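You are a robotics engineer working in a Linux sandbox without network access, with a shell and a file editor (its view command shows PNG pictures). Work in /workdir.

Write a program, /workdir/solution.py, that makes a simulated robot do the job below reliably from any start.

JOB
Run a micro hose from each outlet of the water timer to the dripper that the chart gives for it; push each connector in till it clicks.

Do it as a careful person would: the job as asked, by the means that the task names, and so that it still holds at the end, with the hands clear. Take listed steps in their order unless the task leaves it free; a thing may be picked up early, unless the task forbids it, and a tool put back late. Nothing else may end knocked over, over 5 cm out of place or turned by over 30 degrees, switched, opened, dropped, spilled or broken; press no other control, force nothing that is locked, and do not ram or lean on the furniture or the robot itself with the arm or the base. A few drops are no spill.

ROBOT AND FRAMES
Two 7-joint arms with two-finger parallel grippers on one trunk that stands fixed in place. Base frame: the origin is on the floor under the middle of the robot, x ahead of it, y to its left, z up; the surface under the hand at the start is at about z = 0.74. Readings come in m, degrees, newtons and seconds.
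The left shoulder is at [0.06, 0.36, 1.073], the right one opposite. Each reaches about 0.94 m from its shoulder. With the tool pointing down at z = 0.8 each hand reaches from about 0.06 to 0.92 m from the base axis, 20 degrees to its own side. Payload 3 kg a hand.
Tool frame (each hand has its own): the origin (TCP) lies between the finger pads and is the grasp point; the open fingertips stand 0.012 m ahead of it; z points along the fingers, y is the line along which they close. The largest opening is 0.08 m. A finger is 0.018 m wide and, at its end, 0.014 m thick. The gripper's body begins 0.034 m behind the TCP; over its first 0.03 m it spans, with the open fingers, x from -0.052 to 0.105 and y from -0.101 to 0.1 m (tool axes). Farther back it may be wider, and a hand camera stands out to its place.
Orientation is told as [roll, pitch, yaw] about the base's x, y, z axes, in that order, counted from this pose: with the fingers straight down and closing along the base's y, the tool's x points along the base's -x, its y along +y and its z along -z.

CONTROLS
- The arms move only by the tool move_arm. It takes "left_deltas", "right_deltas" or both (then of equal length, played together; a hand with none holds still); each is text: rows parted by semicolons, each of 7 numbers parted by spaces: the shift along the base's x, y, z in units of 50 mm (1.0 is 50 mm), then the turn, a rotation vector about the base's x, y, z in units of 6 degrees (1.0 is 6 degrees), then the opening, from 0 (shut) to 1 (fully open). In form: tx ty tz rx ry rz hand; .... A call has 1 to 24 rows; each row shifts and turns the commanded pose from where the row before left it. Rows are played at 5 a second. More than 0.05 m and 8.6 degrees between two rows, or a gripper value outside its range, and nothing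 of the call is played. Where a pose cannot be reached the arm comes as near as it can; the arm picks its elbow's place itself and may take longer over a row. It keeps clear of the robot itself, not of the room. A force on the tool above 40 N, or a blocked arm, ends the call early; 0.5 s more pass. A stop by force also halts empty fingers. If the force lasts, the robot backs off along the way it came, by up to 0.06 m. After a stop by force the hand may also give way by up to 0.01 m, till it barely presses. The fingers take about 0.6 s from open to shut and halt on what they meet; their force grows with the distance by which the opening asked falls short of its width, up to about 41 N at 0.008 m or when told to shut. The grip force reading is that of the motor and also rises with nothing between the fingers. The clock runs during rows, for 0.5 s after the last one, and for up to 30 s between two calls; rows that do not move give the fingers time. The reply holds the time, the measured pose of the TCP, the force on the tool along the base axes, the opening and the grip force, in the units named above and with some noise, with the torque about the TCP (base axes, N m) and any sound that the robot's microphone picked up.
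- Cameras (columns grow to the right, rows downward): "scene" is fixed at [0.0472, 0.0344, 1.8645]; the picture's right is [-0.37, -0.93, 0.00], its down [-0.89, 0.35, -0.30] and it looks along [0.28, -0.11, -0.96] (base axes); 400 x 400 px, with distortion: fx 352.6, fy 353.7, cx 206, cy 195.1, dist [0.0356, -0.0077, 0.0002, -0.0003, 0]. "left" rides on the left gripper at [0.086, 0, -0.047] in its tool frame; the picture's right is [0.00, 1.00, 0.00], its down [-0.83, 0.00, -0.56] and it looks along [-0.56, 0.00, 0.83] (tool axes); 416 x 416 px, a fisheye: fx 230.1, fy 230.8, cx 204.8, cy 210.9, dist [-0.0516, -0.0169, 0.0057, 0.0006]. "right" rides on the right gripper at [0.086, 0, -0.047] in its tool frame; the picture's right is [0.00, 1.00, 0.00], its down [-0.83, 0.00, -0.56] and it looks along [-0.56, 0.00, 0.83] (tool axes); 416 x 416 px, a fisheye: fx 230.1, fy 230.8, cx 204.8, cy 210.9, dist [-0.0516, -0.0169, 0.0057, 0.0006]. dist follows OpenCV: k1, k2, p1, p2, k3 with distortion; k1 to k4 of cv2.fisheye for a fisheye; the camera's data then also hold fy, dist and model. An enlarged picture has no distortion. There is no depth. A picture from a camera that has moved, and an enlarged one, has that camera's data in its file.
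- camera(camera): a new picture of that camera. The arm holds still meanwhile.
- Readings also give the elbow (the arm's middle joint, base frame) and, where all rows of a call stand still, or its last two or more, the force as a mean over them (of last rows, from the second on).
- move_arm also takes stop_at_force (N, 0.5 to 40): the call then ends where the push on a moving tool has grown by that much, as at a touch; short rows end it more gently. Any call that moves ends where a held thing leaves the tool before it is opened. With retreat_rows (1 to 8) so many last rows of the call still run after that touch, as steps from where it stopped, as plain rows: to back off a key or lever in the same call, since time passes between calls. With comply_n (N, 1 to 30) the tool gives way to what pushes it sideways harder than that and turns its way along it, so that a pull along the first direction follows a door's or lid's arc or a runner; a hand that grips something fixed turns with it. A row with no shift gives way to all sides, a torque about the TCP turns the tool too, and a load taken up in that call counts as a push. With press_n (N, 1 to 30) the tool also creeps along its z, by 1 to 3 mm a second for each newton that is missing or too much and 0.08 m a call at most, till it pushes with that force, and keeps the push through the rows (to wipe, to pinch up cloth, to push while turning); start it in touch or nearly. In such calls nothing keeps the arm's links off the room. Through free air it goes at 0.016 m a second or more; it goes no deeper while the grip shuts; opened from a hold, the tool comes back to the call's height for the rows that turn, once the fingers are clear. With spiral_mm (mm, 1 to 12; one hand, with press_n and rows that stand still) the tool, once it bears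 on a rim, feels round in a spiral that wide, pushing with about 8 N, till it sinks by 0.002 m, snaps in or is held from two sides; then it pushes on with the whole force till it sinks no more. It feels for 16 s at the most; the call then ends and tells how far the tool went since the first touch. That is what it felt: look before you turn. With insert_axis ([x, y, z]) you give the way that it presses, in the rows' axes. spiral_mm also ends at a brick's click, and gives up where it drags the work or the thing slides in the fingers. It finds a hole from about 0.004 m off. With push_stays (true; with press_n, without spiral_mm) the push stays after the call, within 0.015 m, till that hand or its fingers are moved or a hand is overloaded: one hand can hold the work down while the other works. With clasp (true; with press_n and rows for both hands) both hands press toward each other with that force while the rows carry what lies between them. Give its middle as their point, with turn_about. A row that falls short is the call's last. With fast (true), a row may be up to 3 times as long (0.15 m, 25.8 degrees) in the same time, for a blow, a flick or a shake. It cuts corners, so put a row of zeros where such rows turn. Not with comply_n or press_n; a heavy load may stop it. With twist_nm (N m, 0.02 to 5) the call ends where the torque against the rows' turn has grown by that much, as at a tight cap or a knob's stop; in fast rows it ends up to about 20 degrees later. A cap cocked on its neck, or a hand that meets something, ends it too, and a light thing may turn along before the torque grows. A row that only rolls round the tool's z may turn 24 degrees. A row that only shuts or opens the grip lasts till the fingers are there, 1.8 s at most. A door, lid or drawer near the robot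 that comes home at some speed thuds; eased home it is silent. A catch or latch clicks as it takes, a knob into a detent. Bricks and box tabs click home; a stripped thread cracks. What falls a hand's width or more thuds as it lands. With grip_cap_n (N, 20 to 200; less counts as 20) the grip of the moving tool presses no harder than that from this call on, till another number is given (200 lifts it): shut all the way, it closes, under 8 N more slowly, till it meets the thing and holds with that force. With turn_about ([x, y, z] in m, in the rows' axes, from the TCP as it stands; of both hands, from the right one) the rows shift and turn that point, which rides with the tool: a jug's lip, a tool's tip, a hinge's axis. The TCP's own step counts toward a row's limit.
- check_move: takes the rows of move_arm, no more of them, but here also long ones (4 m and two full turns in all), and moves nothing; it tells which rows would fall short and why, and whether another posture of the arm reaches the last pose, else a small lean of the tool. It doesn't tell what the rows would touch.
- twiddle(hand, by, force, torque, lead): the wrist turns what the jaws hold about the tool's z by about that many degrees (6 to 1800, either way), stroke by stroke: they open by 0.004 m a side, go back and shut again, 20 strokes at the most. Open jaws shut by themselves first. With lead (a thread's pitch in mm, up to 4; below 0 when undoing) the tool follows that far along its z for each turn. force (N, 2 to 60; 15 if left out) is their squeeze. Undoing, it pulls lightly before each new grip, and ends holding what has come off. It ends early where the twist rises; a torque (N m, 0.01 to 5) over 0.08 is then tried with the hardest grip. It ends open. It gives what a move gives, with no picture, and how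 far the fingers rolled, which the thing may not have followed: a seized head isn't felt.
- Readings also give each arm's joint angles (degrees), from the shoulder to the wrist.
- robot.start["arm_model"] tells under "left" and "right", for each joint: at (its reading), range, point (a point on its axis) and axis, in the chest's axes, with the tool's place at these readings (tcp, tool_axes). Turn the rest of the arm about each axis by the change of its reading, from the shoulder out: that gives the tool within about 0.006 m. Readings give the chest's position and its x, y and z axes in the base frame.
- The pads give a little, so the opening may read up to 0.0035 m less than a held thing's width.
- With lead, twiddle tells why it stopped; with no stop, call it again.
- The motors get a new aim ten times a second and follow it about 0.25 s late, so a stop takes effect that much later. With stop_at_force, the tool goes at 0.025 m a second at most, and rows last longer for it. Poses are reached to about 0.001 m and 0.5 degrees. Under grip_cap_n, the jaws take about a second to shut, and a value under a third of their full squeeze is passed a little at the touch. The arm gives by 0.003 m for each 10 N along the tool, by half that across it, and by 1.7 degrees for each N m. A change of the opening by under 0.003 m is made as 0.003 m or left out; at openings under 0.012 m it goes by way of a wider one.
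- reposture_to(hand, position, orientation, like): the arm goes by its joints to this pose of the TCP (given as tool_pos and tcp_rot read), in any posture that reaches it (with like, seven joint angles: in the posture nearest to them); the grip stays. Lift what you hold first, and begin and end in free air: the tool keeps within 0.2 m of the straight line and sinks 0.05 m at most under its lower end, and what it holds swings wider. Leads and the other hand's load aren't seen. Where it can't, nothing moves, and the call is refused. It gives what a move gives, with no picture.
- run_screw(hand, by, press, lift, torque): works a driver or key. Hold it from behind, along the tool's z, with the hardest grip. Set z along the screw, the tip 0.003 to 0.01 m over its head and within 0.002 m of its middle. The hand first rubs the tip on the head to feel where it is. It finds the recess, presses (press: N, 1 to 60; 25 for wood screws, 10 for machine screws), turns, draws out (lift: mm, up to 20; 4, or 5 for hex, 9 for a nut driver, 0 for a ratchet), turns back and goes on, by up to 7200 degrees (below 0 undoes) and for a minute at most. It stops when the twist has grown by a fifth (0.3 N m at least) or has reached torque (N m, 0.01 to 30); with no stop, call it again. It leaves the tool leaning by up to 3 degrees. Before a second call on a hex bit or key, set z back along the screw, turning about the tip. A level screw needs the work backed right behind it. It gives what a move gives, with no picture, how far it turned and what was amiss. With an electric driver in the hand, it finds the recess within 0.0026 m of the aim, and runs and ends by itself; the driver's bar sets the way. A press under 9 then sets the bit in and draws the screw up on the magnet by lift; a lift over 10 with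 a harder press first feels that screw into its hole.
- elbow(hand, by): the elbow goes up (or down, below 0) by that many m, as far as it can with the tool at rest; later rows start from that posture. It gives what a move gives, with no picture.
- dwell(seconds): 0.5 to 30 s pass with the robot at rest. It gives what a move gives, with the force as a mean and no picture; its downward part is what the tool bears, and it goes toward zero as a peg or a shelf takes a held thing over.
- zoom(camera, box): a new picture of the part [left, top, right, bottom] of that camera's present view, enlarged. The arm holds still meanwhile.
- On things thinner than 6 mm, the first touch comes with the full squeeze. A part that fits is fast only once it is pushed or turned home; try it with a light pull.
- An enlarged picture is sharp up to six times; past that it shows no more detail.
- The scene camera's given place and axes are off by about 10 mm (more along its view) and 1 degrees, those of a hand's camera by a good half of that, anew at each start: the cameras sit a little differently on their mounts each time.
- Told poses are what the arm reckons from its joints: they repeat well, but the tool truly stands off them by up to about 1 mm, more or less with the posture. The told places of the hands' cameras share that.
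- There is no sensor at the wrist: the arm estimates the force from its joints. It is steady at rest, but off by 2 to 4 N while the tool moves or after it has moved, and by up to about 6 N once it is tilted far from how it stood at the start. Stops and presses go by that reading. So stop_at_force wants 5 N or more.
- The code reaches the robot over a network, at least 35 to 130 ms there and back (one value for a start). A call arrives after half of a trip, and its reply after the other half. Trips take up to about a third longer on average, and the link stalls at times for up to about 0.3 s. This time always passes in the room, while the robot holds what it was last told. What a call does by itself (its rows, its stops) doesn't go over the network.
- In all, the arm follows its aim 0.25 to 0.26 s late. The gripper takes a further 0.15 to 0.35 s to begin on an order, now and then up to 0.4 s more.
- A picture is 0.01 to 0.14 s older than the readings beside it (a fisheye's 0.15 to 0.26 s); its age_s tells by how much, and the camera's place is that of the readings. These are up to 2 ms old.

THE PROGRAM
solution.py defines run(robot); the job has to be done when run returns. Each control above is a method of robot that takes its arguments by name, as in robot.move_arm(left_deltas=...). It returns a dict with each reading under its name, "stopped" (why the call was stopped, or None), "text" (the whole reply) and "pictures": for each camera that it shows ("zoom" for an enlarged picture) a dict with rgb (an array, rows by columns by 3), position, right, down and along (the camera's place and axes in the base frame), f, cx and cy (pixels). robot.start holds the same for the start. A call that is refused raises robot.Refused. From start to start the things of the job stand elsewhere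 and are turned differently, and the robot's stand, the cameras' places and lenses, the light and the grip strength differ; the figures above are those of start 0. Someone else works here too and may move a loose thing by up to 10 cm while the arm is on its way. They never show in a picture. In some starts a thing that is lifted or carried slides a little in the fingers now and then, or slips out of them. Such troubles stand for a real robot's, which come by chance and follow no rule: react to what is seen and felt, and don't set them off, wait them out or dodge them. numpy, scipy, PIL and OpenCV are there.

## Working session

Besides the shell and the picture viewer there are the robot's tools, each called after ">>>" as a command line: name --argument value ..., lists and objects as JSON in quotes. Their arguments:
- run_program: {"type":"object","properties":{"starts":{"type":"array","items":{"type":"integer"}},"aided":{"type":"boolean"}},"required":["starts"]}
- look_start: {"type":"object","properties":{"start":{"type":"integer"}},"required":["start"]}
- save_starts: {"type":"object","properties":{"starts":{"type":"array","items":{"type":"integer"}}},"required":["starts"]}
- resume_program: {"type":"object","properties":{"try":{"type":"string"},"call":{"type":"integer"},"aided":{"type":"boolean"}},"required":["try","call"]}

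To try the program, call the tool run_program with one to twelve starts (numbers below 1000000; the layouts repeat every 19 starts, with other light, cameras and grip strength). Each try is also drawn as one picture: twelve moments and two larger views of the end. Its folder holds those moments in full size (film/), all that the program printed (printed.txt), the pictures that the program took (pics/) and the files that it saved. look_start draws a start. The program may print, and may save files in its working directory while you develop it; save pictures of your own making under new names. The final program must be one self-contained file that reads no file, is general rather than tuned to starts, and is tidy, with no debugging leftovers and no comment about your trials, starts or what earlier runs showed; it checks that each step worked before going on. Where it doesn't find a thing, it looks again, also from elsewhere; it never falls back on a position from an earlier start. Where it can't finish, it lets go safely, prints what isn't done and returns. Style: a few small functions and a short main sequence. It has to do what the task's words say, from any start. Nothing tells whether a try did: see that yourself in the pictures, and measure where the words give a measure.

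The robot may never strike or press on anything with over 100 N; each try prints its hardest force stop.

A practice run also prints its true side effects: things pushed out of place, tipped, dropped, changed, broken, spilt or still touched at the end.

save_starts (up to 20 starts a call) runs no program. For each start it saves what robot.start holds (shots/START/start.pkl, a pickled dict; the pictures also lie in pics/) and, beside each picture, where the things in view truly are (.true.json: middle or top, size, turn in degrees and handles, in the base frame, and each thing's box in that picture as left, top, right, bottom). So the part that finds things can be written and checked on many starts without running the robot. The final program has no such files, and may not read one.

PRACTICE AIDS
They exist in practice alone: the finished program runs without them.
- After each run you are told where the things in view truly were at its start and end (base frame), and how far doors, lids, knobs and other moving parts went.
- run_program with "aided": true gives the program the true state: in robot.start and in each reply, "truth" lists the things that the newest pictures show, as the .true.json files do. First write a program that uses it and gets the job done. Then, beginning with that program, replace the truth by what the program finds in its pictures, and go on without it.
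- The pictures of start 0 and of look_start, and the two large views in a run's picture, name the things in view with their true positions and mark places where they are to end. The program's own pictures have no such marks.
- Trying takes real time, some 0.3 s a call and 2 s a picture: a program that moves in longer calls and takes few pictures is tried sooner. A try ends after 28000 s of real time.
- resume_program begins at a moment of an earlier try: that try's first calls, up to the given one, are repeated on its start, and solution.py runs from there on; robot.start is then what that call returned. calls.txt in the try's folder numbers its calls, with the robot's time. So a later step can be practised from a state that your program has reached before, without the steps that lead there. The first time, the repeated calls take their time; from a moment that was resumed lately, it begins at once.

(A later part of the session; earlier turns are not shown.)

```bash
cd /workdir && cat src/c_sockets.py src/d_survey.py src/e_chart.py
```

```text
# ---------------------------------------------------------------- sockets
def hue_sat_val(rgb):
    return np.moveaxis(cv2.cvtColor(np.ascontiguousarray(rgb, np.float32), cv2.COLOR_RGB2HSV), -1, 0)


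def find_timer(picture):
    """Middle and heading (towards the drippers) of the long blue-green body, or None."""
    grid = Grid([0.55, 0, TABLE + 0.033], (0.4, 0.6), 0.002)
    rgb, seen = picture.sample(grid.points)
    hue, sat, val = hue_sat_val(rgb)
    green = seen & (hue > 122) & (hue < 185) & (sat > 0.25) & (val > 0.08)
    green = cv2.morphologyEx(green.astype(np.uint8), cv2.MORPH_CLOSE, np.ones((7, 7), np.uint8))
    for outline in sorted(cv2.findContours(green, cv2.RETR_EXTERNAL, cv2.CHAIN_APPROX_NONE)[0], key=len, reverse=True):
        corners = grid.point(cv2.boxPoints(cv2.minAreaRect(outline))[:, ::-1])
        short, long = sorted(corners[1:3] - corners[:2], key=np.linalg.norm)
        if 0.045 < np.linalg.norm(short) < 0.11 and 0.28 < np.linalg.norm(long) < 0.44:
            return corners.mean(0), heading(short * np.sign(short[0]))
    return None


def ring_scores(picture, grid, dark_top):
    """For each grid point, how well it is the middle of a dark hole in a light ring: (all round, on average)."""
    rgb, seen = picture.sample(grid.points)
    light = rgb.min(-1)
    n = int(0.007 / grid.step)
    rows, columns = np.mgrid[-n:n + 1, -n:n + 1] * grid.step
    radius, angle = np.hypot(rows, columns), np.arctan2(rows, columns)
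    ring, outside = (np.exp(-((radius - r) / 0.0005) ** 2) for r in (0.0041, 0.0062))
    hole = 1 / (1 + np.exp((radius - 0.003) / 0.0002))
    sectors = []
    for a in np.arange(8) * np.pi / 4:
        part = np.exp(6 * np.cos(angle - a))
        on, within, beyond = (cv2.filter2D(light, -1, k * part / (k * part).sum()) for k in (ring, hole, outside))
        sectors.append(on - (np.maximum(within, beyond) if dark_top else within))
    return np.min(sectors, 0) * seen, np.mean(sectors, 0) * seen


def find_hole(picture, guess, reach, dark_top):
    """Pixel of the socket's hole near the guess, or None."""
    grid = Grid(guess, reach + 0.007, 0.0003)
    if not picture.sample(grid.points[::8, ::8])[1].all():
        return None
    weakest, mean = ring_scores(picture, grid, dark_top)
    weakest = weakest * (dist(grid.points, guess) < reach)
    cell = np.unravel_index(weakest.argmax(), weakest.shape)
    if weakest[cell] < 0.035:
        return None
    near = dist(grid.points, grid.points[cell]) < 0.0015
    weight = np.maximum(mean - 0.7 * mean[near].max(), 0) * near
    return picture.project(grid.point(ndimage.center_of_mass(weight)))


def row_places(row):
    """The six holes of a row (x, y, z, heading of its normal in radians, pitch), from left to right."""
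    return row[:3] + np.outer(np.arange(2.5, -3, -1) * row[4], towards(np.degrees(row[3]) + 90))


def find_row(pictures, row, reach, dark_top):
    """Six evenly spaced holes within reach of the guessed row, or None."""
    grid = Grid(row[:3], (reach, reach + 2.8 * row[4]), 0.0005, np.degrees(row[3]))
    score = np.max([ring_scores(p, grid, dark_top)[0] for p in pictures], 0)
    score = np.clip(ndimage.maximum_filter(score, 15), 0, 0.15)[::4, ::4]
    cells = np.indices(score.shape).astype(float)
    best = (0.4, None)
    for swing, scale in product(np.radians(np.arange(-6, 6.1)), np.arange(0.92, 1.09, 0.02)):
        steps = row_places(np.array([0, 0, 0, swing, scale * row[4] / 4 / grid.step]))[:, :2]
        found = np.sort([ndimage.map_coordinates(score, cells + s[:, None, None], order=0) for s in steps], 0)
        total = ndimage.uniform_filter(found.sum(0) + 3 * found[0], 2)
        cell = np.unravel_index(total.argmax(), total.shape)
        if total[cell] > best[0] and found[1][cell] > 0.02:
            best = total[cell], np.array([*grid.point(4 * np.array(cell)), row[3] + swing, scale * row[4]])
    return best[1]


def sight(picture, rows, reach):
    """Which sockets of the rows (outlets, then drippers) a picture shows, and at which pixels."""
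    sockets = np.vstack([row_places(row) for row in rows])
    pixels = [find_hole(picture, s, reach, dark_top=k < 6) for k, s in enumerate(sockets)]
    seen = [k for k, pixel in enumerate(pixels) if pixel is not None]
    return picture, seen, np.reshape([pixels[k] for k in seen], (-1, 2))


def adjust(sightings, rows, fixes):
    """Fit the rows and the hand cameras' offsets, in place, to the sightings; returns the usual miss."""
    usual = np.array([[TABLE + OUTLET_TOP, OUTLET_PITCH], [TABLE + DRIPPER_TOP, DRIPPER_PITCH]])

    def misses(x):
        for part, values in zip([*rows, *fixes], np.split(x, np.cumsum([len(p) for p in [*rows, *fixes]]))):
            part[:] = values
        sockets = np.vstack([row_places(row) for row in rows])
        return np.vstack([(p.project(sockets[seen]) - pixels) * dist(sockets[seen], p.position)[:, None] / p.focal
                          for p, seen, pixels in sightings]).ravel()

    def errors(x):
        return np.concatenate([misses(x) / 0.0005, *[fix / np.repeat([0.008, 0.015], 3) for fix in fixes],
                               *[(row[2::2] - u) / [0.005, 0.001] for row, u in zip(rows, usual)]])

    fit = least_squares(errors, np.concatenate([*rows, *fixes]), loss="cauchy", x_scale=0.001)
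    return np.median(np.abs(misses(fit.x)))


class Bench:
    """The outlets and drippers, and a frame at the outlets' middle: back, left, and the height over the floor."""

    def __init__(self, outlets, drippers):
        self.outlets, self.drippers = outlets, drippers
        self.yaw = heading(outlets[0] - outlets[-1]) - 90
        self.axes = turn(UP, self.yaw)
        self.origin = at_height(outlets.mean(0), 0.0)
        self.table = outlets[0, 2] - OUTLET_TOP

    def point(self, back, left, z):
        return self.origin + np.stack(np.broadcast_arrays(back, left, z), -1) @ self.axes.T

    def local(self, points):
        return (points - self.origin) @ self.axes

    def ground(self, points):
        """The height of the fixed things under the points: table, timer with its outlets, rack with its plants."""
        back, left, _ = np.moveaxis(self.local(points), -1, 0)
        timer = (back > -0.047) & (back < 0.024) & (left > -0.137) & (left < 0.212)
        tabs = (abs(back + 0.011) < 0.016) & (left > -0.162) & (left < 0.237)
        outlets = (abs(back) < 0.012) & (abs(left) < 0.117)
        rack = (back > 0.05) & (abs(left) < 0.31)
        drippers = rack & (back > 0.06) & (abs(left) < 0.27)
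        plants = rack & (back > 0.095)
        return self.table + np.select([plants, drippers, outlets, timer, tabs | rack], [0.2, 0.061, 0.045, 0.034, 0.014])

    def free(self, points):
        return points[..., 2] > self.ground(points) + 0.003


def find_outlets(arm):
    """A first guess of the row of outlets, and the pictures that show it."""
    for place in [(0.5, -0.08, 1.08), (0.62, -0.15, 1.12), (0.42, 0.0, 1.1), (0.5, -0.3, 1.12)]:
        arm.move((np.array(place), 0, 0), rest=2)
        timer = find_timer(arm.look())
        if timer is None:
            continue
        middle, yaw = timer
        middle = at_height(middle + 0.014 * towards(yaw) - 0.044 * towards(yaw + 90), TABLE + OUTLET_TOP)
        arm.aim_at(middle, 0.28, yaw, -5)
        pictures = [arm.look(middle + left * towards(yaw + 90), 0.085) for left in (0.07, -0.07)]
        row = find_row(pictures, np.array([*middle, np.radians(yaw), OUTLET_PITCH]), 0.05, dark_top=True)
        if row is not None:
            return row, pictures
    raise Trouble("the timer's outlets are not in view")


def calibrate(arm, outlets, sightings, fixes):
    """Look at the outlets from several sides, so that their places and the camera's offset come out together."""
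    for swing, lean, distance in [(0, -5, 0.27), (50, 0, 0.25), (0, 25, 0.2), (-50, 0, 0.22), (0, 0, 0.12), (0, 20, 0.12)]:
        yaw = np.degrees(outlets[3])
        middle = outlets[:3] + 0.1 * distance * towards(yaw)
        arm.aim_at(middle, distance, yaw + swing * arm.side, lean)
        sightings.append(sight(arm.look(middle, 0.5 * distance), [outlets], 0.017))
        adjust(sightings, [outlets], fixes)


def view_drippers(arm, row, lean):
    """Pictures of the drippers in the middle and on the arm's side."""
    pictures = []
    for pair in row_places(row).reshape(3, 2, 3).mean(1)[::-arm.side][1:]:
        arm.aim_at(pair, 0.3, np.degrees(row[3]), lean)
        pictures.append(arm.look(pair, 0.115))
    return pictures


def survey(arms):
    """Measure the bench and the hand cameras; also gives the drippers' colours."""
    fixes, views = [arm.fix for arm in arms], []
    arms[0].park()
    outlets, pictures = find_outlets(arms[1])
    sightings = [sight(p, [outlets], 0.008) for p in pictures]
    adjust(sightings, [outlets], fixes)
    for lean in (0, -12):
        for arm in arms[::-1]:
            calibrate(arm, outlets, sightings, fixes)
            behind = at_height(outlets[:3] + 0.075 * towards(np.degrees(outlets[3])), TABLE + DRIPPER_TOP)
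            guess = np.array([*behind, outlets[3], DRIPPER_PITCH])
            views += view_drippers(arm, guess, lean)
            arm.park()
        rows = [outlets, find_row(views, guess, 0.05, dark_top=False)]
        if rows[1] is None:
            continue
        for reach in (0.008, 0.004):
            sightings = [sight(p, rows, reach) for p in {*views, *[s[0] for s in sightings]}]
            miss = adjust(sightings, rows, fixes)
        log('survey', miss * 1000, sum(len(s[1]) for s in sightings), *rows, *fixes)
        if miss < 0.001 and len({k for s in sightings for k in s[1]}) >= 11:
            bench = Bench(*map(row_places, rows))
            return bench, dripper_colours(views, bench.drippers)
    raise Trouble("the sockets could not be measured")


# ---------------------------------------------------------------- chart
def tint(rgb):
    """Colour without brightness and sheen."""
    low, high = rgb.min(-1, keepdims=True), rgb.max(-1, keepdims=True)
    return (rgb - low) / (1.4 * high - low + 0.01)


def chart_colours(picture, bench):
    """The colours of the six dots at the ends of the chart's lines, from outlet 1 down, or None."""
    left, rise = np.meshgrid(np.arange(0.33, -0.33, -0.001), np.arange(0.18, -0.14, -0.001))
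    rgb = picture.sample(bench.point(0.29 + 0.35 * rise, left, TABLE + 0.21 + rise))[0]
    paper = cv2.dilate(cv2.blur(rgb, (3, 3)), np.ones((31, 31), np.uint8)) + 0.02
    colourful = np.ptp(rgb / paper, axis=-1) / ((rgb / paper).max(-1) + 0.02)
    dots = cv2.blur(colourful, (13, 13)) - cv2.blur(colourful, (41, 41))
    grey = cv2.blur(np.log(rgb.mean(-1) + 0.02), (41, 3))
    lines = np.minimum(np.roll(grey, 7, 0), np.roll(grey, -7, 0)) - grey
    lines = np.roll(ndimage.maximum_filter(lines, (5, 1)), 50, 1)
    best = (0.6, None)
    for pitch in np.arange(24, 44, 0.5):
        rows = np.round(pitch * np.arange(6)).astype(int)
        dot, line = (np.sort([np.roll(score, -row, 0) for row in rows], 0) for score in (dots, lines))
        total = dot.sum(0) * (dot[1] > 0.1) * (line[0] > 0.08)
        row, column = np.unravel_index(total[:-rows[-1]].argmax(), total.shape)
        if total[row, column] > best[0]:
            best = total[row, column], cv2.blur(rgb, (5, 5))[row + rows, column]
    return best[1]


def dripper_colours(pictures, drippers):
    """The colour of each dripper's top."""
    rims = drippers[:, None] + 0.008 * np.array([towards(a) for a in range(0, 360, 30)])
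    rgb, seen = (np.concatenate(part, 1) for part in zip(*[p.sample(rims) for p in pictures]))
    return np.array([np.median(c[s], 0) for c, s in zip(rgb, seen)])


def read_chart(arm, bench, colours):
    """For each outlet, the index of its dripper."""
    for left, height in [(0, 1.05), (0.1, 1.08), (-0.1, 1.08), (0, 1.12)]:
        arm.move((bench.point(-0.02, left, height), bench.yaw, 45), rest=2)
        dots = chart_colours(arm.look(bench.point(0.29, left, 1.0), 0.25), bench)
        if dots is not None:
            unlike = dist(tint(dots)[:, None], tint(colours))
            outlets, drippers = linear_sum_assignment(unlike)
            if unlike[outlets, drippers].max() < 0.4:
                return drippers
    raise Trouble("the chart could not be read")
```

```bash
cd /workdir && cat src/f_scene.py src/g_fit.py
```

```text
# ---------------------------------------------------------------- hoses and connectors
HOSE_LIKE, BARREL_LIKE, BRASS_LIKE, NOT_WOOD = range(4)
BENDS = np.array(list(product((-1, 0, 1), repeat=3)))
BENDS = np.vstack([0.09 * BENDS, 0.25 * unit(BENDS[BENDS.any(1)])])


def ramp(value, low, high):
    return np.clip((value - low) / (high - low), 0, 1)


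def evidence(picture, bench):
    """Four maps of a whole view: hose, grey barrel, brass, anything but bare wood; nan where the room is hidden."""
    logs = np.log(picture.rgb.astype(np.float32) / 255 + 0.03)
    rgb, seen = picture.sample(Grid(bench.point(-0.13, 0, bench.table), (0.08, 0.5), 0.005, bench.yaw).points)
    red, green, blue = np.moveaxis(logs - np.log(np.median(rgb[seen], 0) + 0.03), -1, 0)
    bright = logs.max(-1)
    dark = cv2.morphologyEx(bright, cv2.MORPH_CLOSE, np.ones((15, 15), np.uint8)) - bright
    hose = ramp(cv2.GaussianBlur(dark, (0, 0), 0.8), 0.25, 1.0)
    barrel = ramp(blue - red, 0.15, 0.4) * ramp(blue, -0.4, 0.0) * ramp(2 * green - red - blue, 0.4, 0.2)
    brass = ramp(green - blue, 0.15, 0.4) * ramp(red, -0.7, -0.3)
    other = np.max([ramp(dark, 0.45, 0.75), ramp(blue - red, 0.2, 0.4), brass, ramp(red, -0.8, -1.1)], 0)
    maps = np.stack([hose, barrel, brass, other])
    x, y = np.meshgrid(*((np.arange(len(bright))[:, None] - picture.middle) / picture.focal).T)
    maps[:, (np.hypot(x, y) > 0.95) | (y > 0.58) | (y > 0.27) & (abs(x) > 0.28)] = np.nan
    return maps


@dataclass
class Connector:
    """A connector: the middle of its barrel's front face, and the way its pin points."""
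    front: np.ndarray
    way: np.ndarray

    def at(self, along):
        return self.front + np.multiply.outer(along, self.way)


class Scene:
    """What several whole views, taken from different places, tell about points in space."""

    def __init__(self, pictures, bench):
        self.bench, self.views = bench, [(p, evidence(p, bench)) for p in pictures]

    def shows(self, kind, points):
        """How well all views that see the points agree on that kind of thing there (0..1)."""
        values = np.array([ndimage.map_coordinates(maps[kind], np.moveaxis(p.project(points), -1, 0)[::-1],
                                                   order=1, cval=np.nan) for p, maps in self.views])
        count = np.isfinite(values).sum(0)
        least = np.nan_to_num(values, nan=1.0).min(0)
        if kind == NOT_WOOD:
            return least
        if kind == BRASS_LIKE:
            return np.nan_to_num(values).max(0)
        return (least + np.nansum(values, 0) / np.maximum(count, 1)) / 2 * (count > 1)

    def likeness(self, fronts, ways):
        """How much it looks like a connector with its hose, for each front and way."""
        def part(kind, alongs, aside=0.0):
            points = fronts + aside * unit(np.cross(UP, ways)) + np.multiply.outer(alongs, ways)
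            return self.shows(kind, points).mean(0)

        barrel = part(BARREL_LIKE, [-0.004, -0.013, -0.022])
        beside = part(BARREL_LIKE, [-0.013], 0.012) + part(BARREL_LIKE, [-0.013], -0.012)
        return barrel * (1 - beside / 2) * (part(BRASS_LIKE, [0.004, 0.007]) + part(HOSE_LIKE, [-0.033, -0.04])) / 2

    def connector_at(self, point):
        """The best fitting connector near the point, and its likeness."""
        ways = unit([towards(a) + slope * UP for a in range(0, 360, 15) for slope in (-0.6, 0, 0.6)])
        fronts, rng = point + 0.013 * ways, np.random.default_rng(0)
        for spread in (1.0, 0.7, 0.4, 0.2):
            best = np.argsort(-self.likeness(fronts, ways))[:6]
            noise = spread * rng.normal(size=(2, 300, 3)) * (np.arange(300) >= 6)[:, None]
            middles = np.tile(fronts[best] - 0.013 * ways[best], (50, 1)) + 0.003 * noise[0]
            ways = unit(np.tile(ways[best], (50, 1)) + 0.2 * noise[1])
            fronts = middles + 0.013 * ways
        likeness = self.likeness(fronts, ways)
        best = np.argsort(-likeness)[:20]
        return Connector(fronts[best].mean(0), unit(ways[best].mean(0))), likeness.max()

    def loose_connectors(self):
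        """The connectors that lie on or just over the table."""
        level = Grid(self.bench.point(-0.02, 0, self.bench.table), (0.24, 0.68), 0.005, self.bench.yaw).points
        points = level + np.multiply.outer(np.arange(0.008, 0.05, 0.008), UP)[:, None, None]
        grey = ndimage.uniform_filter(self.shows(BARREL_LIKE, points), (1, 3, 3))
        peaks = np.argwhere((grey > 0.35) & (grey == ndimage.maximum_filter(grey, (7, 3, 3))))
        seeds = points[tuple(peaks.T)]
        found = []
        for c, likeness in sorted(map(self.connector_at, seeds[self.bench.free(seeds)]), key=lambda fit: -fit[1]):
            if likeness > 0.55 and all(dist(c.at(-0.013), other.at(-0.013)) > 0.013 for other in found):
                found.append(c)
        return found

    def trace(self, connector, beam=500):
        """Follow the hose from a connector to its other end: its line, and the connector there."""
        step = HOSE / 50
        lines, heads, scores = connector.at([-BARREL])[None], -connector.way[None], np.zeros(1)
        for _ in range(50):
            ways = unit(heads[:, None] + BENDS)
            points = (lines[:, -1:] + step * ways).reshape(-1, 3)
            totals = (scores[:, None] - 5 * dist(ways, heads[:, None]) ** 2).ravel() + self.shows(HOSE_LIKE, points)
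            totals -= 500 * np.maximum(self.bench.table + 0.002 - points[:, 2], 0)
            order = np.argsort(-totals)[:12 * beam]
            cells = np.round(np.hstack([points[order] / 0.003, ways.reshape(-1, 3)[order] / 0.3])).astype(np.int64)
            keep = order[np.sort(np.unique(cells @ 1000 ** np.arange(6), return_index=True)[1])[:beam]]
            lines = np.concatenate([lines[keep // len(BENDS)], points[keep, None]], 1)
            heads, scores = ways.reshape(-1, 3)[keep], totals[keep]
        best = np.argmax(scores + 10 * self.likeness(lines[:, -1] + BARREL * heads, heads))
        return lines[best], Connector(lines[best, -1] + BARREL * heads[best], heads[best])


# ---------------------------------------------------------------- a connector from close by
PIN_SHAPE = [(0.0, PIN_R), (0.009, PIN_R), (PIN, 0.0024)]
BARREL_SHAPE = [(0.0, 0.0065), (-0.001, BARREL_R), (-0.022, BARREL_R), (-BARREL, 0.0044)]


def outline(picture, connector, shape):
    """Evenly spread points of a round part that lie on its outline in the picture."""
    side = unit(np.cross(connector.way, connector.front - picture.position))
    angles = np.radians(np.arange(0, 360, 5))
    circle = np.outer(np.cos(angles), side) + np.outer(np.sin(angles), np.cross(connector.way, side))
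    points = np.vstack([connector.at(along) + radius * circle for along, radius in shape])
    hull = cv2.convexHull(picture.project(points).astype(np.float32), returnPoints=False)[:, 0]
    points = points[np.append(hull, hull[0])]
    length = np.append(0, np.cumsum(dist(points[1:], points[:-1])))
    return np.stack([np.interp(np.arange(0, length[-1], 0.0006), length, column) for column in points.T], 1)


def edges(picture, points, reach, brass):
    """Where the part's edge is found across each outline point: normals, pixels, and whether it is distinct."""
    pixels = picture.project(points)
    normals = unit((np.roll(pixels, -1, 0) - np.roll(pixels, 1, 0))[:, ::-1] * [1, -1])
    span = int(reach * picture.focal[0] / dist(points[0], picture.position)) + 7
    across = (pixels[:, None] + np.arange(-span, span + 1)[:, None] * normals[:, None]).astype(np.float32)
    rgb = cv2.remap(cv2.GaussianBlur(picture.rgb.astype(np.float32), (0, 0), 0.8), across[..., 0], across[..., 1],
                    cv2.INTER_LINEAR, borderMode=cv2.BORDER_REPLICATE)
    warm = (rgb[..., 0] + rgb[..., 1]) / 2 if not brass else rgb[..., :2].min(-1)
    warm = (warm - rgb[..., 2]) / (warm + rgb[..., 2] + 20)
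    inner, outer = warm[:, 3:-7], warm[:, 7:-3]
    step = (inner - outer) * ramp(inner, 0.3, 0.5) if brass else 2 * (outer - inner) * ramp(inner, 0.15, 0.05)
    rows, best = np.arange(len(points))[:, None], step.argmax(1) + 5
    near = rgb[rows, best[:, None] + np.arange(-4, 5)]
    change = near[:, :1] - near[:, -1:]
    inside = np.clip(((near - near[:, -1:]) * change).sum(-1) / ((change ** 2).sum(-1) + 1e-6), 0, 1).sum(1)
    return normals, pixels + normals * (best - span + inside - 4.5)[:, None], step.max(1) > 0.14


def covers(picture, points, others):
    hull = picture.project(points).astype(np.float32)
    return np.array([cv2.pointPolygonTest(hull, tuple(p), True) > -3 for p in picture.project(others)])


def fit_outline(picture, c, reach, shown, swing):
    """Move a connector till its outline lies on the picture's edges; also gives how well its pin and barrel match."""
    for reach in np.geomspace(reach, 0.0006, 7):
        pin, barrel = outline(picture, c, PIN_SHAPE), outline(picture, c, BARREL_SHAPE)
        facing = c.way @ (picture.position - c.front) > 0
        visible = np.concatenate([facing | ~covers(picture, barrel, pin), ~covers(picture, pin, barrel)])
        points = np.vstack([pin, barrel]) - c.front
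        visible &= points @ c.way > -shown
        found = zip(edges(picture, pin, reach, brass=True), edges(picture, barrel, reach, brass=False))
        normals, pixels, distinct = (np.concatenate(part) for part in found)

        def misses(x):
            moved = picture.project(c.front + x[:3] + Rotation.from_rotvec(x[3:]).apply(points))
            return ((moved - pixels) * normals).sum(1) * dist(c.front, picture.position) / picture.focal[0]

        def errors(x):
            return np.concatenate([misses(x)[visible & distinct] / (0.2 * reach), x[:3] / 0.004, x[3:] / swing])

        x = least_squares(errors, np.zeros(6), loss="cauchy", x_scale=[0.001] * 3 + [0.05] * 3, max_nfev=8).x
        match = distinct / (1 + (misses(x) / 0.0003) ** 2)
        c = Connector(c.front + x[:3], Rotation.from_rotvec(x[3:]).apply(c.way))
    on_pin = np.arange(len(points)) < len(pin)
    return c, match[visible & on_pin].mean(), match[visible & ~on_pin].mean()


def fit_connector(picture, guess, reach, shown=BARREL):
    """The best fit from the guess, and from the guess tipped towards and away from the camera."""
    view = unit(picture.position - guess.front)
    starts = [Connector(guess.front, unit(guess.way + tip * view)) for tip in (0, 0.25, -0.25)]
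    return max((fit_outline(picture, c, reach, shown, 0.2) for c in starts), key=lambda fit: fit[1] + fit[2])
```

```bash
cd /workdir && cat src/h_hands.py src/x_dev.py e5.py sheet.py dv.py; ls runs/017_start12; cat runs/017_start12/log.txt
```

```text
# ---------------------------------------------------------------- handling
def box_points(xs, ys, zs):
    return np.array(list(product(*[np.linspace(a, b, int((b - a) / 0.012) + 2) for a, b in (xs, ys, zs)])))


HAND_POINTS = np.vstack([box_points((-0.021, 0.021), (-0.103, 0.103), (-0.1, -0.034)),
                         box_points((-0.051, -0.029), (-0.016, 0.016), (-0.08, -0.045)),
                         box_points((0.02, 0.106), (-0.018, 0.018), (-0.083, -0.047)),
                         box_points((-0.07, 0.07), (-0.07, 0.07), (-0.26, -0.14))])
FINGER_POINTS = box_points((-0.009, 0.009), (-0.03, 0.03), (-0.034, 0.0))
GRIP_OPEN = 0.028
GRIPPED = Connector(np.array([0.0074, 0.0, 0.0194]), unit([1, 0, 1]))


def fits(bench, pose):
    """Whether the hand, in that pose, stays off the fixed things."""
    position, yaw, lean = pose
    return bench.free(position + np.vstack([HAND_POINTS, FINGER_POINTS]) @ attitude(yaw, lean).T).all()


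def grip_pose(arm, bench, connector):
    """The pose that takes a connector by the back of its barrel, slanting from its hose's side."""
    place = connector.at(-0.019)
    z = max(place[2], bench.table + BARREL_R) + 0.0085
    return at_height(place, z), arm.within_turn(heading(-connector.way)), -45


def raised(pose, by):
    return pose[0] + by * UP, pose[1], pose[2]


def refit(arm, guess, margin):
    """Look closely at a connector on the table."""
    picture = arm.look(guess.at(-0.007), margin)
    connector, pin, barrel = fit_connector(picture, guess, 0.009)
    log('refit', picture.index, connector, '%.2f %.2f' % (pin, barrel), 'moved', (connector.front - guess.front) * 1000)
    if pin + barrel < 0.8:
        raise Trouble("the connector is not where it was seen")
    return connector


def take(arm, bench, connector):
    """Grip a connector on the table and lift it a little."""
    position, yaw, _ = grip_pose(arm, bench, connector)
    arm.rise()
    arm.must((at_height(position, 1.02), yaw, -10), (position + 0.11 * UP, yaw, -10), opening=GRIP_OPEN)
    connector = refit(arm, connector, 0.04)
    pose = grip_pose(arm, bench, connector)
    arm.must(raised(pose, 0.06), raised(pose, 0.02), step=0.015)
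    connector = refit(arm, connector, 0.032)
    pose = at_height(grip_pose(arm, bench, connector)[0], pose[0][2]), *grip_pose(arm, bench, connector)[1:]
    arm.must(raised(pose, 0.016), rest=0)
    arm.move(pose, step=0.008, stop_at_force=10)
    if arm.pose[0][2] > pose[0][2] + 0.002:
        raise Trouble("something lies under the hand")
    shift = (refit(arm, connector, 0.028).at(-0.019) - pose[0]) @ towards(pose[1])
    if abs(shift) > 0.0015:
        arm.must((arm.pose[0] + shift * towards(pose[1]), *pose[1:]), step=0.008)
    arm.grip(0)
    arm.must(raised(arm.pose, 0.05), step=0.015)


def measure_held(arm, guess=GRIPPED):
    """The connector in the tool's frame, or None if the hand holds none."""
    picture = arm.look(guess.at(0.002), 0.017, in_tool=True)
    held, pin, barrel = fit_connector(picture, guess, 0.005, shown=0.008) if guess is GRIPPED else fit_outline(picture, guess, 0.003, 0.008, 0.01)
    log('held', picture.index, held.at(PIN) * 1000, '%.1f' % np.degrees(np.arctan2(held.way[0], held.way[2])), '%.2f %.2f' % (pin, barrel), arm.read('grip_width'))
    if pin < 0.5 or not 0.011 < arm.read("grip_width") < 0.0165:
        return None
    return held


def plug_pose(held, socket, yaw):
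    """The pose that sets the held connector's pin upright on the socket."""
    lean = min(np.degrees(np.arctan2(held.way[0], held.way[2])), 48)
    return socket - attitude(yaw, lean) @ (held.at(PIN) * [1, 0, 1]), yaw, lean


def push_in(arm, held, socket, yaw):
    """Press the held connector into the socket; returns whether it clicked."""
    pose = plug_pose(held, socket, yaw)
    arm.must(raised(pose, 0.035))
    measure_held(arm, held)
    arm.look([socket, socket + 0.04 * UP], 0.02)
    peek('hover')
    arm.must(raised(pose, 0.003), step=0.01)
    reply = arm.call("move_arm", **{arm.hand + "_deltas": ";".join(["0 0 0 0 0 0 0"] * 3)},
                     press_n=28, spiral_mm=4, insert_axis=[0, 0, -1])
    arm.take_stock()
    log('sunk', (pose[0] - arm.pose[0]) * 1000, reply.get('heard'))
    arm.look(socket + 0.005 * UP, 0.02)
    return "snap" in str(reply.get("heard"))


def let_go(arm):
    """Open the fingers a little and draw them back along themselves."""
    arm.grip(0.024)
    position, yaw, lean = arm.pose
    back = -attitude(yaw, lean)[:, 2]
    arm.move((position + 0.04 * back, yaw, lean), step=0.012, rest=0)
    peek('back')
    arm.move((position + 0.16 * back, yaw, lean), step=0.025, rest=0)
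    peek('back2')
    arm.rise()


def look_over(arm, bench, lefts=(0.05, 0.32)):
    """The scene on the arm's side."""
    pictures = []
    arm.rise()
    arm.opening = JAW
    for back, left, z, lean in [(-0.2, lefts[0], 1.1, 0), (-0.2, lefts[1], 1.1, 0), (-0.01, lefts[1], 1.12, -20), (-0.01, lefts[0], 1.12, -20)]:
        arm.place_camera(bench.point(back, arm.side * left, z), bench.yaw, lean)
        pictures.append(arm.look())
        arm.relax()
    log('scene', [p.index for p in pictures])
    return Scene(pictures, bench)


import pickle, time
np.set_printoptions(precision=4, suppress=True, linewidth=200)
LOG, PICS = [], []
def log(*a):
    LOG.append(' '.join(str(x) for x in a))
_look = Arm.look
def _look2(self, *a, **k):
    p = _look(self, *a, **k); d = dict(p.data); d.update(fix=self.fix.copy(), tag=self.hand[0]+' %.0f' % self.readings['time_s'], pose=self.frame, hand=self.hand, opening=self.opening); PICS.append(d); p.index = len(PICS)-1
    return p
Arm.look = _look2
_call = Arm.call
NCALL=[0]
def _call2(self, control, **k):
    r = _call(self, control, **k); h = self.hand
    if 'time_s' in r:
        extra = [l for l in r['text'].split('\n') if not l.startswith(('left_', 'right_', 'chest', 'time_s', 'left joints', 'right joints'))]
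        log('   ', control[:4], h[0], r['time_s'], r[h+'_tool_pos'], r[h+'_tcp_rot'], 'F', r[h+'_force'], 'w', r[h+'_grip_width'], 'q', [int(round(v)) for v in r[h+'_joint angles']], extra or '')
    return r
Arm.call = _call2
def scene(robot, box=None):
    r = robot.camera(camera='scene') if box is None else robot.zoom(camera='scene', box=[float(v) for v in box])
    d = dict(list(r['pictures'].values())[0]); d['tag'] = 'scene'; PICS.append(d)
def dump(**extra):
    pickle.dump(PICS, open('out.pkl', 'wb')); open('log.txt', 'w').write('\n'.join(LOG)+'\n'); pickle.dump(extra, open('extra.pkl', 'wb'))

ROBOT=[]
def peek(tag, b=None):
    r=ROBOT[0]; d=dict(r.zoom(camera='scene', box=BOX)['pictures']['zoom']); d['tag']='S '+tag; PICS.append(d); log('peek',len(PICS)-1,tag)
BOX=[60.,60.,340.,340.]
def clutter(scene, c):
    side=unit(np.cross(UP,c.way))
    pts=c.at(np.arange(-0.036,0.004,0.003))[:,None]+np.outer([-0.028,-0.024,-0.02,-0.016,0.016,0.02,0.024,0.028],side)
    pts[...,2]=scene.bench.table+0.004
    box=c.at(np.arange(-0.1,-0.055,0.004))[:,None]+np.outer(np.arange(-0.02,0.021,0.004),side); box[...,2]=scene.bench.table+0.01
    return scene.shows(NOT_WOOD,pts).mean()+0.3*(scene.shows(BARREL_LIKE,box).max()>0.7)
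def under(line, others):
    n=0
    for o in others:
        d=dist(line[:,None,:2],o[None,:,:2]); i,j=np.nonzero(d<0.008)
        if len(i): n+=np.mean(o[j,2]-line[i,2])>0
    return n
def first_end(arm,b,k,ht):
    sc=look_over(arm,b); C=[c for c in sc.loose_connectors() if arm.side*b.local(c.front)[1]>0.2]
    T=[sc.trace(c) for c in C]; best=[]
    for i,(c,(l,e)) in enumerate(zip(C,T)):
        if dist(l[-1][:2],b.drippers[:,:2]).min()<0.06 or l[:,2].max()>b.table+0.05: continue
        cost=30*clutter(sc,c)+under(l,[t[0] for j,t in enumerate(T) if j!=i])+5*(not fits(b,grip_pose(arm,b,c)))-b.local(c.front)[0]
        log('cand',b.local(c.front),c.way,clutter(sc,c),cost); best.append((cost,i))
    c=C[min(best)[1]]
    take(arm,b,c); held=measure_held(arm)
    p,yaw,lean=arm.pose
    arm.must((at_height(p-0.08*towards(yaw),1.16),yaw,lean),step=0.025); peek('hang')
    s=b.drippers[k]; spot=s+0.26*towards(b.yaw+arm.side*ht)
    y2=-60*arm.side
    arm.must((at_height(spot-0.1*towards(y2),1.16),y2,-45),step=0.025,rest=3); peek('over spot'); 
    o=ARMS[arm.side>0]; o.place_camera(b.point(-0.15,-arm.side*0.2,1.0),arm.side*80,35); o.look()
    arm.must((at_height(spot-0.08*towards(y2),1.05),y2,-45),step=0.02); o.look()
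    yaw=b.yaw
    arm.must((at_height(s+0.07*towards(b.yaw+arm.side*ht)-0.03*towards(b.yaw),0.93),yaw,10),step=0.02); o.look()
    o.park()
    ok=push_in(arm,held,s,yaw); print(k,'first',ok)
    let_go(arm)
    if not ok: raise Trouble('no click')
def run(robot):
  X={}; ROBOT.append(robot); global ARMS
  try:
    readings=dict(robot.start); ARMS=arms=[Arm(robot,h,readings) for h in HANDS]; L,R=arms
    b,col=survey(arms); X.update(S=np.vstack([b.outlets,b.drippers]),fix={'left':L.fix,'right':R.fix})
    chart=read_chart(L,b,col); log('chart',chart)
    for arm,ks in((L,(0,1,2)),(R,(5,4,3))):
        for k,ht in zip(ks,(110,138,160)): first_end(arm,b,k,ht)
        arm.park()
    for arm in arms: look_over(arm,b); arm.park()
  finally: dump(**X)
import sys,pickle,cv2,numpy as np,glob
run=sorted(glob.glob('runs/*'))[-1] if sys.argv[1]=='last' else glob.glob('runs/%03d_*'%int(sys.argv[1]))[0]
o=pickle.load(open(run+'/out.pkl','rb'))
size=int(sys.argv[2]) if len(sys.argv)>2 else 416
cols=int(sys.argv[3]) if len(sys.argv)>3 else 4
idx=[int(a) for a in sys.argv[4].split(',')] if len(sys.argv)>4 else range(len(o))
ims=[]
for i in idx:
    p=o[i]; im=cv2.resize(p['rgb'][:,:,::-1],(size,size),interpolation=cv2.INTER_CUBIC)
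    cv2.putText(im,'%d %s'%(i,p.get('tag','')),(4,16),0,.55,(0,255,255),2); ims.append(im)
while len(ims)%cols: ims.append(ims[0]*0)
cv2.imwrite('v/a.png',np.vstack([np.hstack(ims[k:k+cols]) for k in range(0,len(ims),cols)])); print(run,len(o))
import pickle,glob,time,sys
for f in sorted(glob.glob('src/[a-w]_*.py')): exec(compile(open(f).read(),f,'exec'))
np.set_printoptions(precision=4,suppress=True,linewidth=200)
def load(r):
    o=pickle.load(open(r+'/out.pkl','rb')); X=pickle.load(open(r+'/extra.pkl','rb'))
    return [Picture(d,X['fix'][d['hand']] if 'fix' in X and 'hand' in d else d.get('fix',np.zeros(6))) for d in o],X
def bgr(rgb): return np.ascontiguousarray((np.clip(rgb,0,1)*255).astype(np.uint8)[:,:,::-1])
def draw(p,conns=(),lines=(),k=2):
    im=cv2.resize(p.rgb[:,:,::-1],None,fx=k,fy=k,interpolation=cv2.INTER_CUBIC)
    px=lambda q:np.round((p.project(q)+0.5)*k-0.5).astype(np.int32)
    cols=[(0,0,255),(0,255,0),(255,0,0),(0,255,255),(255,0,255),(255,255,0)]
    for i,l in enumerate(lines): cv2.polylines(im,[px(l)],False,cols[i%6],1)
    for i,c in enumerate(conns):
        a,b=px(c.at([-BARREL,PIN])); cv2.line(im,tuple(a),tuple(b),(0,0,255),1); cv2.putText(im,str(i),tuple(b+[3,-3]),0,.45,(255,255,255),1)
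    return im
def drawfit(p,c,size=416):
    im=cv2.resize(p.rgb[:,:,::-1],None,fx=2,fy=2,interpolation=cv2.INTER_CUBIC)
    for sh,col in((PIN_SHAPE,(255,0,0)),(BARREL_SHAPE,(0,0,255))):
        for q in (p.project(outline(p,c,sh))+0.5)*2-0.5: cv2.circle(im,tuple(np.round(q*8).astype(int)),12,col,-1,cv2.LINE_AA,3)
    return cv2.resize(im,(size,size),interpolation=cv2.INTER_AREA)
calls.txt
extra.pkl
film
film.png
log.txt
out.pkl
pics
printed.txt
solution.py
    move l 3.0 [0.4195, 0.5007, 1.0798] [-0.1, 0.0, -0.1] F [-0.2, 0.1, 0.5] w 0.0801 q [-3, -30, -17, 146, -10, 63, -13] 
    move r 5.0 [0.4996, -0.0799, 1.0803] [-0.1, 0.1, -0.1] F [0.0, -0.6, -0.5] w 0.0801 q [14, -5, 18, 123, 2, 62, 31] 
    move r 6.8 [0.5099, -0.1057, 0.9957] [-0.1, 5.1, 0.0] F [0.7, 0.1, 0.5] w 0.0801 q [12, 2, 17, 127, 2, 56, 28] 
    move r 8.9 [0.5388, -0.0954, 0.986] [-0.1, 5.1, -0.4] F [-0.3, -0.1, -0.8] w 0.0801 q [12, 8, 16, 121, 0, 56, 29] 
    move r 11.9 [0.5302, -0.0858, 0.9677] [0.1, 0.2, -50.4] F [-0.4, 0.0, -0.7] w 0.0801 q [17, 7, 14, 126, -2, 47, 82] 
    move r 14.9 [0.4872, -0.0996, 0.9128] [0.0, -24.8, -0.4] F [0.0, -1.0, -1.8] w 0.0801 q [19, 4, 10, 146, -56, 15, 81] 
    move r 18.0 [0.5396, -0.0996, 0.94] [-0.1, 0.0, 49.8] F [-0.2, -1.4, -1.4] w 0.0801 q [7, 10, 21, 127, -6, 43, -17] 
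    move r 21.0 [0.5687, -0.0996, 0.8471] [0.1, 0.2, -0.1] F [-0.4, -0.6, -1.7] w 0.0801 q [16, 24, 11, 123, -8, 34, 32] 
    move r 22.8 [0.5445, -0.0993, 0.8567] [-0.1, -19.8, -0.2] F [0.7, -0.2, -2.0] w 0.0801 q [35, 18, -9, 136, -37, 10, 62] 
    move r 25.1 [0.5611, -0.0991, 1.0292] [-0.1, 0.2, 0.0] F [0.2, -0.1, -0.7] w 0.0801 q [21, 5, 6, 118, -1, 57, 28] 
    move r 27.4 [0.5601, -0.2797, 1.0291] [-0.1, 0.2, -0.1] F [-0.2, -0.5, -0.6] w 0.0801 q [12, -4, -2, 130, 0, 54, 9] 
    move r 28.3 [0.5605, -0.2796, 1.0496] [-0.1, 0.2, -0.1] F [-0.1, -0.6, -1.8] w 0.0801 q [11, -6, -2, 128, 0, 57, 10] 
    move r 30.8 [0.4194, -0.5002, 1.0801] [0.1, 0.0, 0.0] F [0.7, -0.8, -0.8] w 0.0801 q [-2, -30, -17, 146, -10, 64, -13] 
    move l 35.4 [0.5438, -0.0988, 0.9867] [0.0, 5.0, -0.2] F [-2.5, -0.5, 2.0] w 0.0801 q [28, 28, 17, 92, -5, 64, 46] 
    move l 38.4 [0.5361, -0.1075, 0.9671] [-0.1, 0.1, 49.7] F [-0.6, 1.4, 0.5] w 0.0801 q [37, 27, 8, 98, -4, 56, 97] 
    move l 41.4 [0.4884, -0.0989, 0.9121] [0.1, -25.0, -0.4] F [-3.1, -1.5, 0.1] w 0.0801 q [45, 21, 3, 119, -43, 29, 84] 
    move l 44.4 [0.5413, -0.0996, 0.94] [0.0, 0.1, -50.3] F [-1.9, 0.0, 0.3] w 0.0801 q [22, 31, 26, 99, -16, 54, 3] 
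    move l 47.4 [0.5693, -0.0994, 0.8476] [0.0, 0.0, -0.5] F [-1.4, -1.5, 0.7] w 0.0801 q [30, 41, 13, 94, -12, 46, 49] 
    move l 49.3 [0.5454, -0.0996, 0.8575] [-0.2, -19.8, -0.2] F [-3.0, -0.3, 2.2] w 0.0801 q [44, 32, 0, 110, -31, 26, 70] 
    move l 51.5 [0.5627, -0.0995, 1.0295] [-0.2, 0.1, -0.2] F [-1.3, -0.1, 1.3] w 0.0801 q [32, 26, 13, 90, -6, 65, 46] 
    move l 53.9 [0.5637, 0.0804, 1.0297] [-0.1, 0.0, -0.3] F [-2.0, 0.8, 0.8] w 0.0801 q [20, 7, 9, 116, -1, 57, 30] 
    move l 54.8 [0.5637, 0.0804, 1.0506] [-0.1, 0.0, -0.3] F [-1.6, 0.1, 0.2] w 0.0801 q [20, 6, 9, 114, -1, 60, 29] 
    move l 58.2 [0.4201, 0.5004, 1.0804] [-0.2, 0.0, -0.3] F [-0.9, 1.0, 0.8] w 0.0801 q [-2, -30, -18, 146, -10, 64, -13] 
survey 0.18635692521951158 116 [ 0.5179 -0.0999  0.7841 -0.0007  0.042 ] [ 0.5897 -0.0999  0.8002 -0.0002  0.09  ] [-0.0038 -0.0027  0.0021 -0.0014 -0.0002  0.0011] [-0.0063  0.0011  0.0041 -0.0056  0.0145 -0.0007]
    move l 68.8 [0.4981, -0.0991, 1.0497] [0.0, -44.9, -0.1] F [-3.3, -1.5, 0.5] w 0.0801 q [-6, 16, 62, 119, -74, 49, 102] 
chart [2 0 4 1 5 3]
    move l 72.3 [0.4033, -0.0489, 1.0532] [-0.2, -0.1, -0.3] F [-1.6, -0.7, 0.6] w 0.0801 q [-43, 15, 97, 122, -17, 60, 62] 
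    repo l 74.9 [0.4033, -0.0488, 1.0533] [-0.4, -0.1, -0.2] F [-1.5, 0.8, -0.4] w 0.0801 q [5, -2, 44, 123, 2, 58, 48] 
    move l 77.5 [0.4035, 0.2196, 1.0522] [0.1, -0.2, -0.2] F [-1.0, -0.2, -0.3] w 0.0801 q [2, -32, 19, 151, 12, 60, 12] 
    move l 79.7 [0.5728, 0.2199, 1.046] [0.4, 20.0, 0.2] F [0.0, -0.4, 1.3] w 0.0801 q [-3, 11, 18, 106, 2, 83, 15] 
    move l 82.5 [0.5721, -0.0504, 1.0455] [0.4, 20.0, 0.2] F [-0.5, 1.1, 2.2] w 0.0801 q [18, 34, 24, 75, -1, 89, 40] 
scene [20, 21, 22, 23]
cand [-0.094   0.3948  0.7472] [-0.1584  0.981  -0.1118] 0.16826704144477844 5.142034697450833
cand [-0.1322  0.3983  0.7479] [0.3014 0.9529 0.0324] 0.0 1.1322470920728778
cand [-0.0503  0.4562  0.7487] [0.2847 0.9538 0.0962] 0.3 11.050327550461713
    move l 88.7 [0.3805, 0.2795, 0.8661] [0.0, 10.0, -107.7] F [-1.8, -0.5, -0.2] w 0.0279 q [-1, -11, 17, 168, -18, 23, -75] 
refit 24 Connector(front=array([0.3862, 0.2969, 0.7476]), way=array([ 0.3416,  0.9398, -0.0111])) 0.92 0.81 moved [ 0.2856 -1.612  -0.2812]
    move l 91.6 [0.3799, 0.2781, 0.7767] [-0.1, 44.9, -110.3] F [-2.3, 0.9, 0.0] w 0.0279 q [-5, 21, 33, 153, -79, 57, -10] 
refit 25 Connector(front=array([0.386 , 0.2973, 0.7471]), way=array([ 0.3385,  0.9408, -0.0197])) 0.89 0.77 moved [-0.158   0.3934 -0.5481]
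    move l 92.7 [0.3793, 0.2783, 0.7721] [-0.1, 44.9, -110.3] F [-3.4, 0.8, 1.7] w 0.0279 q [-4, 22, 32, 153, -80, 57, -9] 
    move l 94.2 [0.38, 0.2785, 0.7568] [-0.1, 44.9, -110.3] F [-2.0, 0.7, 2.5] w 0.0279 q [-3, 25, 31, 151, -82, 58, -7] 
refit 26 Connector(front=array([0.3863, 0.2972, 0.7468]), way=array([ 0.3284,  0.9443, -0.0217])) 0.94 0.63 moved [ 0.276  -0.0411 -0.2244]
    move l 95.7 [0.3801, 0.2786, 0.7568] [-0.1, 44.8, -109.8] F [-1.9, 0.5, 2.1] w 0.0135 q [-3, 25, 31, 151, -82, 58, -7] 
    move l 97.3 [0.3793, 0.2786, 0.806] [-0.1, 44.9, -109.8] F [-1.1, 1.4, 1.0] w 0.0135 q [-5, 14, 35, 156, -73, 55, -15] 
held 27 [15.0827  0.0229 28.8081] 44.9 0.94 0.87 0.0135
    move l 101.5 [0.4069, 0.3536, 1.1606] [-0.1, 44.9, -109.8] F [-2.4, 0.5, 0.6] w 0.0135 q [2, -44, 17, 151, -35, 71, -83] 
peek 28 hang
    move l 104.4 [0.4505, 0.455, 1.1607] [0.1, 45.2, -60.1] F [-1.1, -0.5, 1.7] w 0.0135 q [-18, -16, 21, 126, -32, 95, -55] 
peek 29 over spot
    move r 108.2 [0.3846, -0.2045, 1.0103] [-0.3, -34.8, 80.2] F [0.6, -2.0, -1.0] w 0.0801 q [50, -44, -39, 170, 9, 30, -72] 
    move l 110.3 [0.4609, 0.437, 1.0506] [0.1, 45.2, -60.2] F [-1.2, -0.3, 0.9] w 0.0135 q [-17, -8, 22, 133, -33, 84, -44] 
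    move l 114.2 [0.5362, 0.1897, 0.9308] [0.0, -9.8, -0.1] F [-3.1, 0.3, -0.1] w 0.0135 q [-8, 3, 28, 142, -10, 27, 28] 
    move r 115.4 [0.3841, -0.204, 1.0497] [-0.3, -34.7, 80.2] F [0.4, -2.2, -1.8] w 0.0801 q [47, -48, -35, 167, 8, 38, -67] 
    move r 118.8 [0.4193, -0.5006, 1.0802] [-0.1, 0.2, 0.1] F [-1.0, -1.3, 0.2] w 0.0801 q [-2, -30, -17, 146, -10, 64, -13] 
    move l 121.3 [0.5811, 0.1239, 0.8674] [0.3, -44.9, -0.1] F [-2.1, -0.3, 0.4] w 0.0135 q [-38, 38, 63, 133, -123, 44, 118] 
held 33 [16.6167  0.1841 27.0032] 41.1 0.86 0.40 0.0135
peek 35 hover
    move l 123.4 [0.5807, 0.1239, 0.8346] [0.3, -44.9, -0.1] F [-2.9, 0.1, -1.5] w 0.0135 q [-37, 46, 62, 132, -129, 49, 119] 
    move l 127.7 [0.5801, 0.1245, 0.8195] [1.0, -47.8, -0.1] F [-2.7, -0.4, -0.4] w 0.0135 q [-38, 52, 62, 133, -135, 56, 120] ['the left tool went since the first touch: [-0.0009, 0.0, -0.0084]', 'heard: snap', 'stopped in row 3 (left hand): it sank and bears again, or is held from two sides; the commanded pose is now the measured one']
sunk [ 0.037   0.5185 11.7485] snap
    move l 129.1 [0.5802, 0.1246, 0.8195] [0.3, -47.7, 0.4] F [-2.6, -0.3, -0.5] w 0.0234 q [-40, 54, 64, 133, -136, 57, 118] 
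    move l 130.5 [0.5509, 0.1235, 0.846] [0.3, -47.7, 0.4] F [-3.6, 0.4, -0.6] w 0.0234 q [-45, 53, 71, 140, -133, 60, 118] 
peek 37 back
    move l 132.3 [0.462, 0.1231, 0.9261] [0.3, -47.6, 0.4] F [-2.8, -0.9, -0.2] w 0.0234 q [-62, 59, 94, 156, -123, 74, 111] 
peek 38 back2
    move l 133.8 [0.4615, 0.1228, 1.0503] [0.3, -47.5, 0.4] F [-1.7, -1.2, -1.6] w 0.0234 q [-70, 63, 115, 154, -105, 78, 98] 
    move l 136.2 [0.4034, -0.0502, 1.0525] [0.1, -0.1, 0.0] F [-1.5, 0.8, 1.1] w 0.0795 q [-30, 62, 102, 118, -60, 87, 90] 
    repo l 139.9 [0.4034, -0.05, 1.0526] [0.0, 0.2, 0.1] F [-1.7, -0.7, 0.9] w 0.0795 q [10, -1, 40, 123, 1, 58, 49] 
    move l 142.5 [0.404, 0.2204, 1.0525] [0.0, -0.3, -0.1] F [-0.5, 0.8, 0.5] w 0.0795 q [4, -32, 17, 151, 10, 59, 14] 
    move l 144.6 [0.5721, 0.2203, 1.0457] [0.3, 19.4, -0.3] F [-1.1, 0.7, 0.3] w 0.0795 q [0, 10, 15, 107, 2, 82, 14] 
    move l 147.4 [0.5728, -0.0506, 1.0459] [0.1, 19.6, -0.2] F [-1.9, 0.3, -0.2] w 0.0795 q [20, 34, 22, 75, 0, 89, 39] 
scene [39, 40, 41, 42]
cand [-0.0941  0.3939  0.751 ] [-0.1712  0.977   0.1275] 0.15595395863056183 4.772742265702531
cand [-0.0489  0.4561  0.7472] [ 0.3587  0.9325 -0.0421] 0.30121530436445026 10.08530921156585
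    move l 153.2 [0.4273, 0.2748, 0.8663] [0.2, 9.6, -80.2] F [-1.6, 0.4, 1.6] w 0.0276 q [0, -3, 14, 158, -17, 30, -51] 
refit 43 Connector(front=array([0.4256, 0.2943, 0.7479]), way=array([-0.0887,  0.9934, -0.0724])) 0.85 0.82 moved [ 1.5535  0.2236 -3.0863]
    move l 156.1 [0.4274, 0.2752, 0.777] [0.3, 44.7, -84.9] F [-1.5, 0.6, 1.0] w 0.0276 q [11, 25, 15, 139, -53, 59, -13] 
refit 44 Connector(front=array([0.4254, 0.2946, 0.7467]), way=array([-0.0853,  0.9882, -0.1276])) 0.97 0.84 moved [-0.1146  0.3532 -1.202 ]
    move l 157.2 [0.4274, 0.2754, 0.7731] [0.3, 44.7, -84.9] F [-1.4, 0.9, 1.6] w 0.0276 q [11, 25, 14, 139, -54, 59, -13] 
    move l 158.8 [0.4275, 0.2755, 0.7602] [0.4, 44.7, -84.7] F [-2.6, 1.0, 3.2] w 0.0276 q [12, 28, 14, 138, -55, 58, -11] ["stopped in row 4 (left hand): the force on the tool changed by as much as was asked; the commanded pose now lies on the row's line, as far along as the tool got"]
```

```bash
cd /workdir && python sheet.py 17 400 4 20,21,22,23,28,29,30,31,32,33,34,35,36,37,38,41
```

```text
runs/017_start12 45
```

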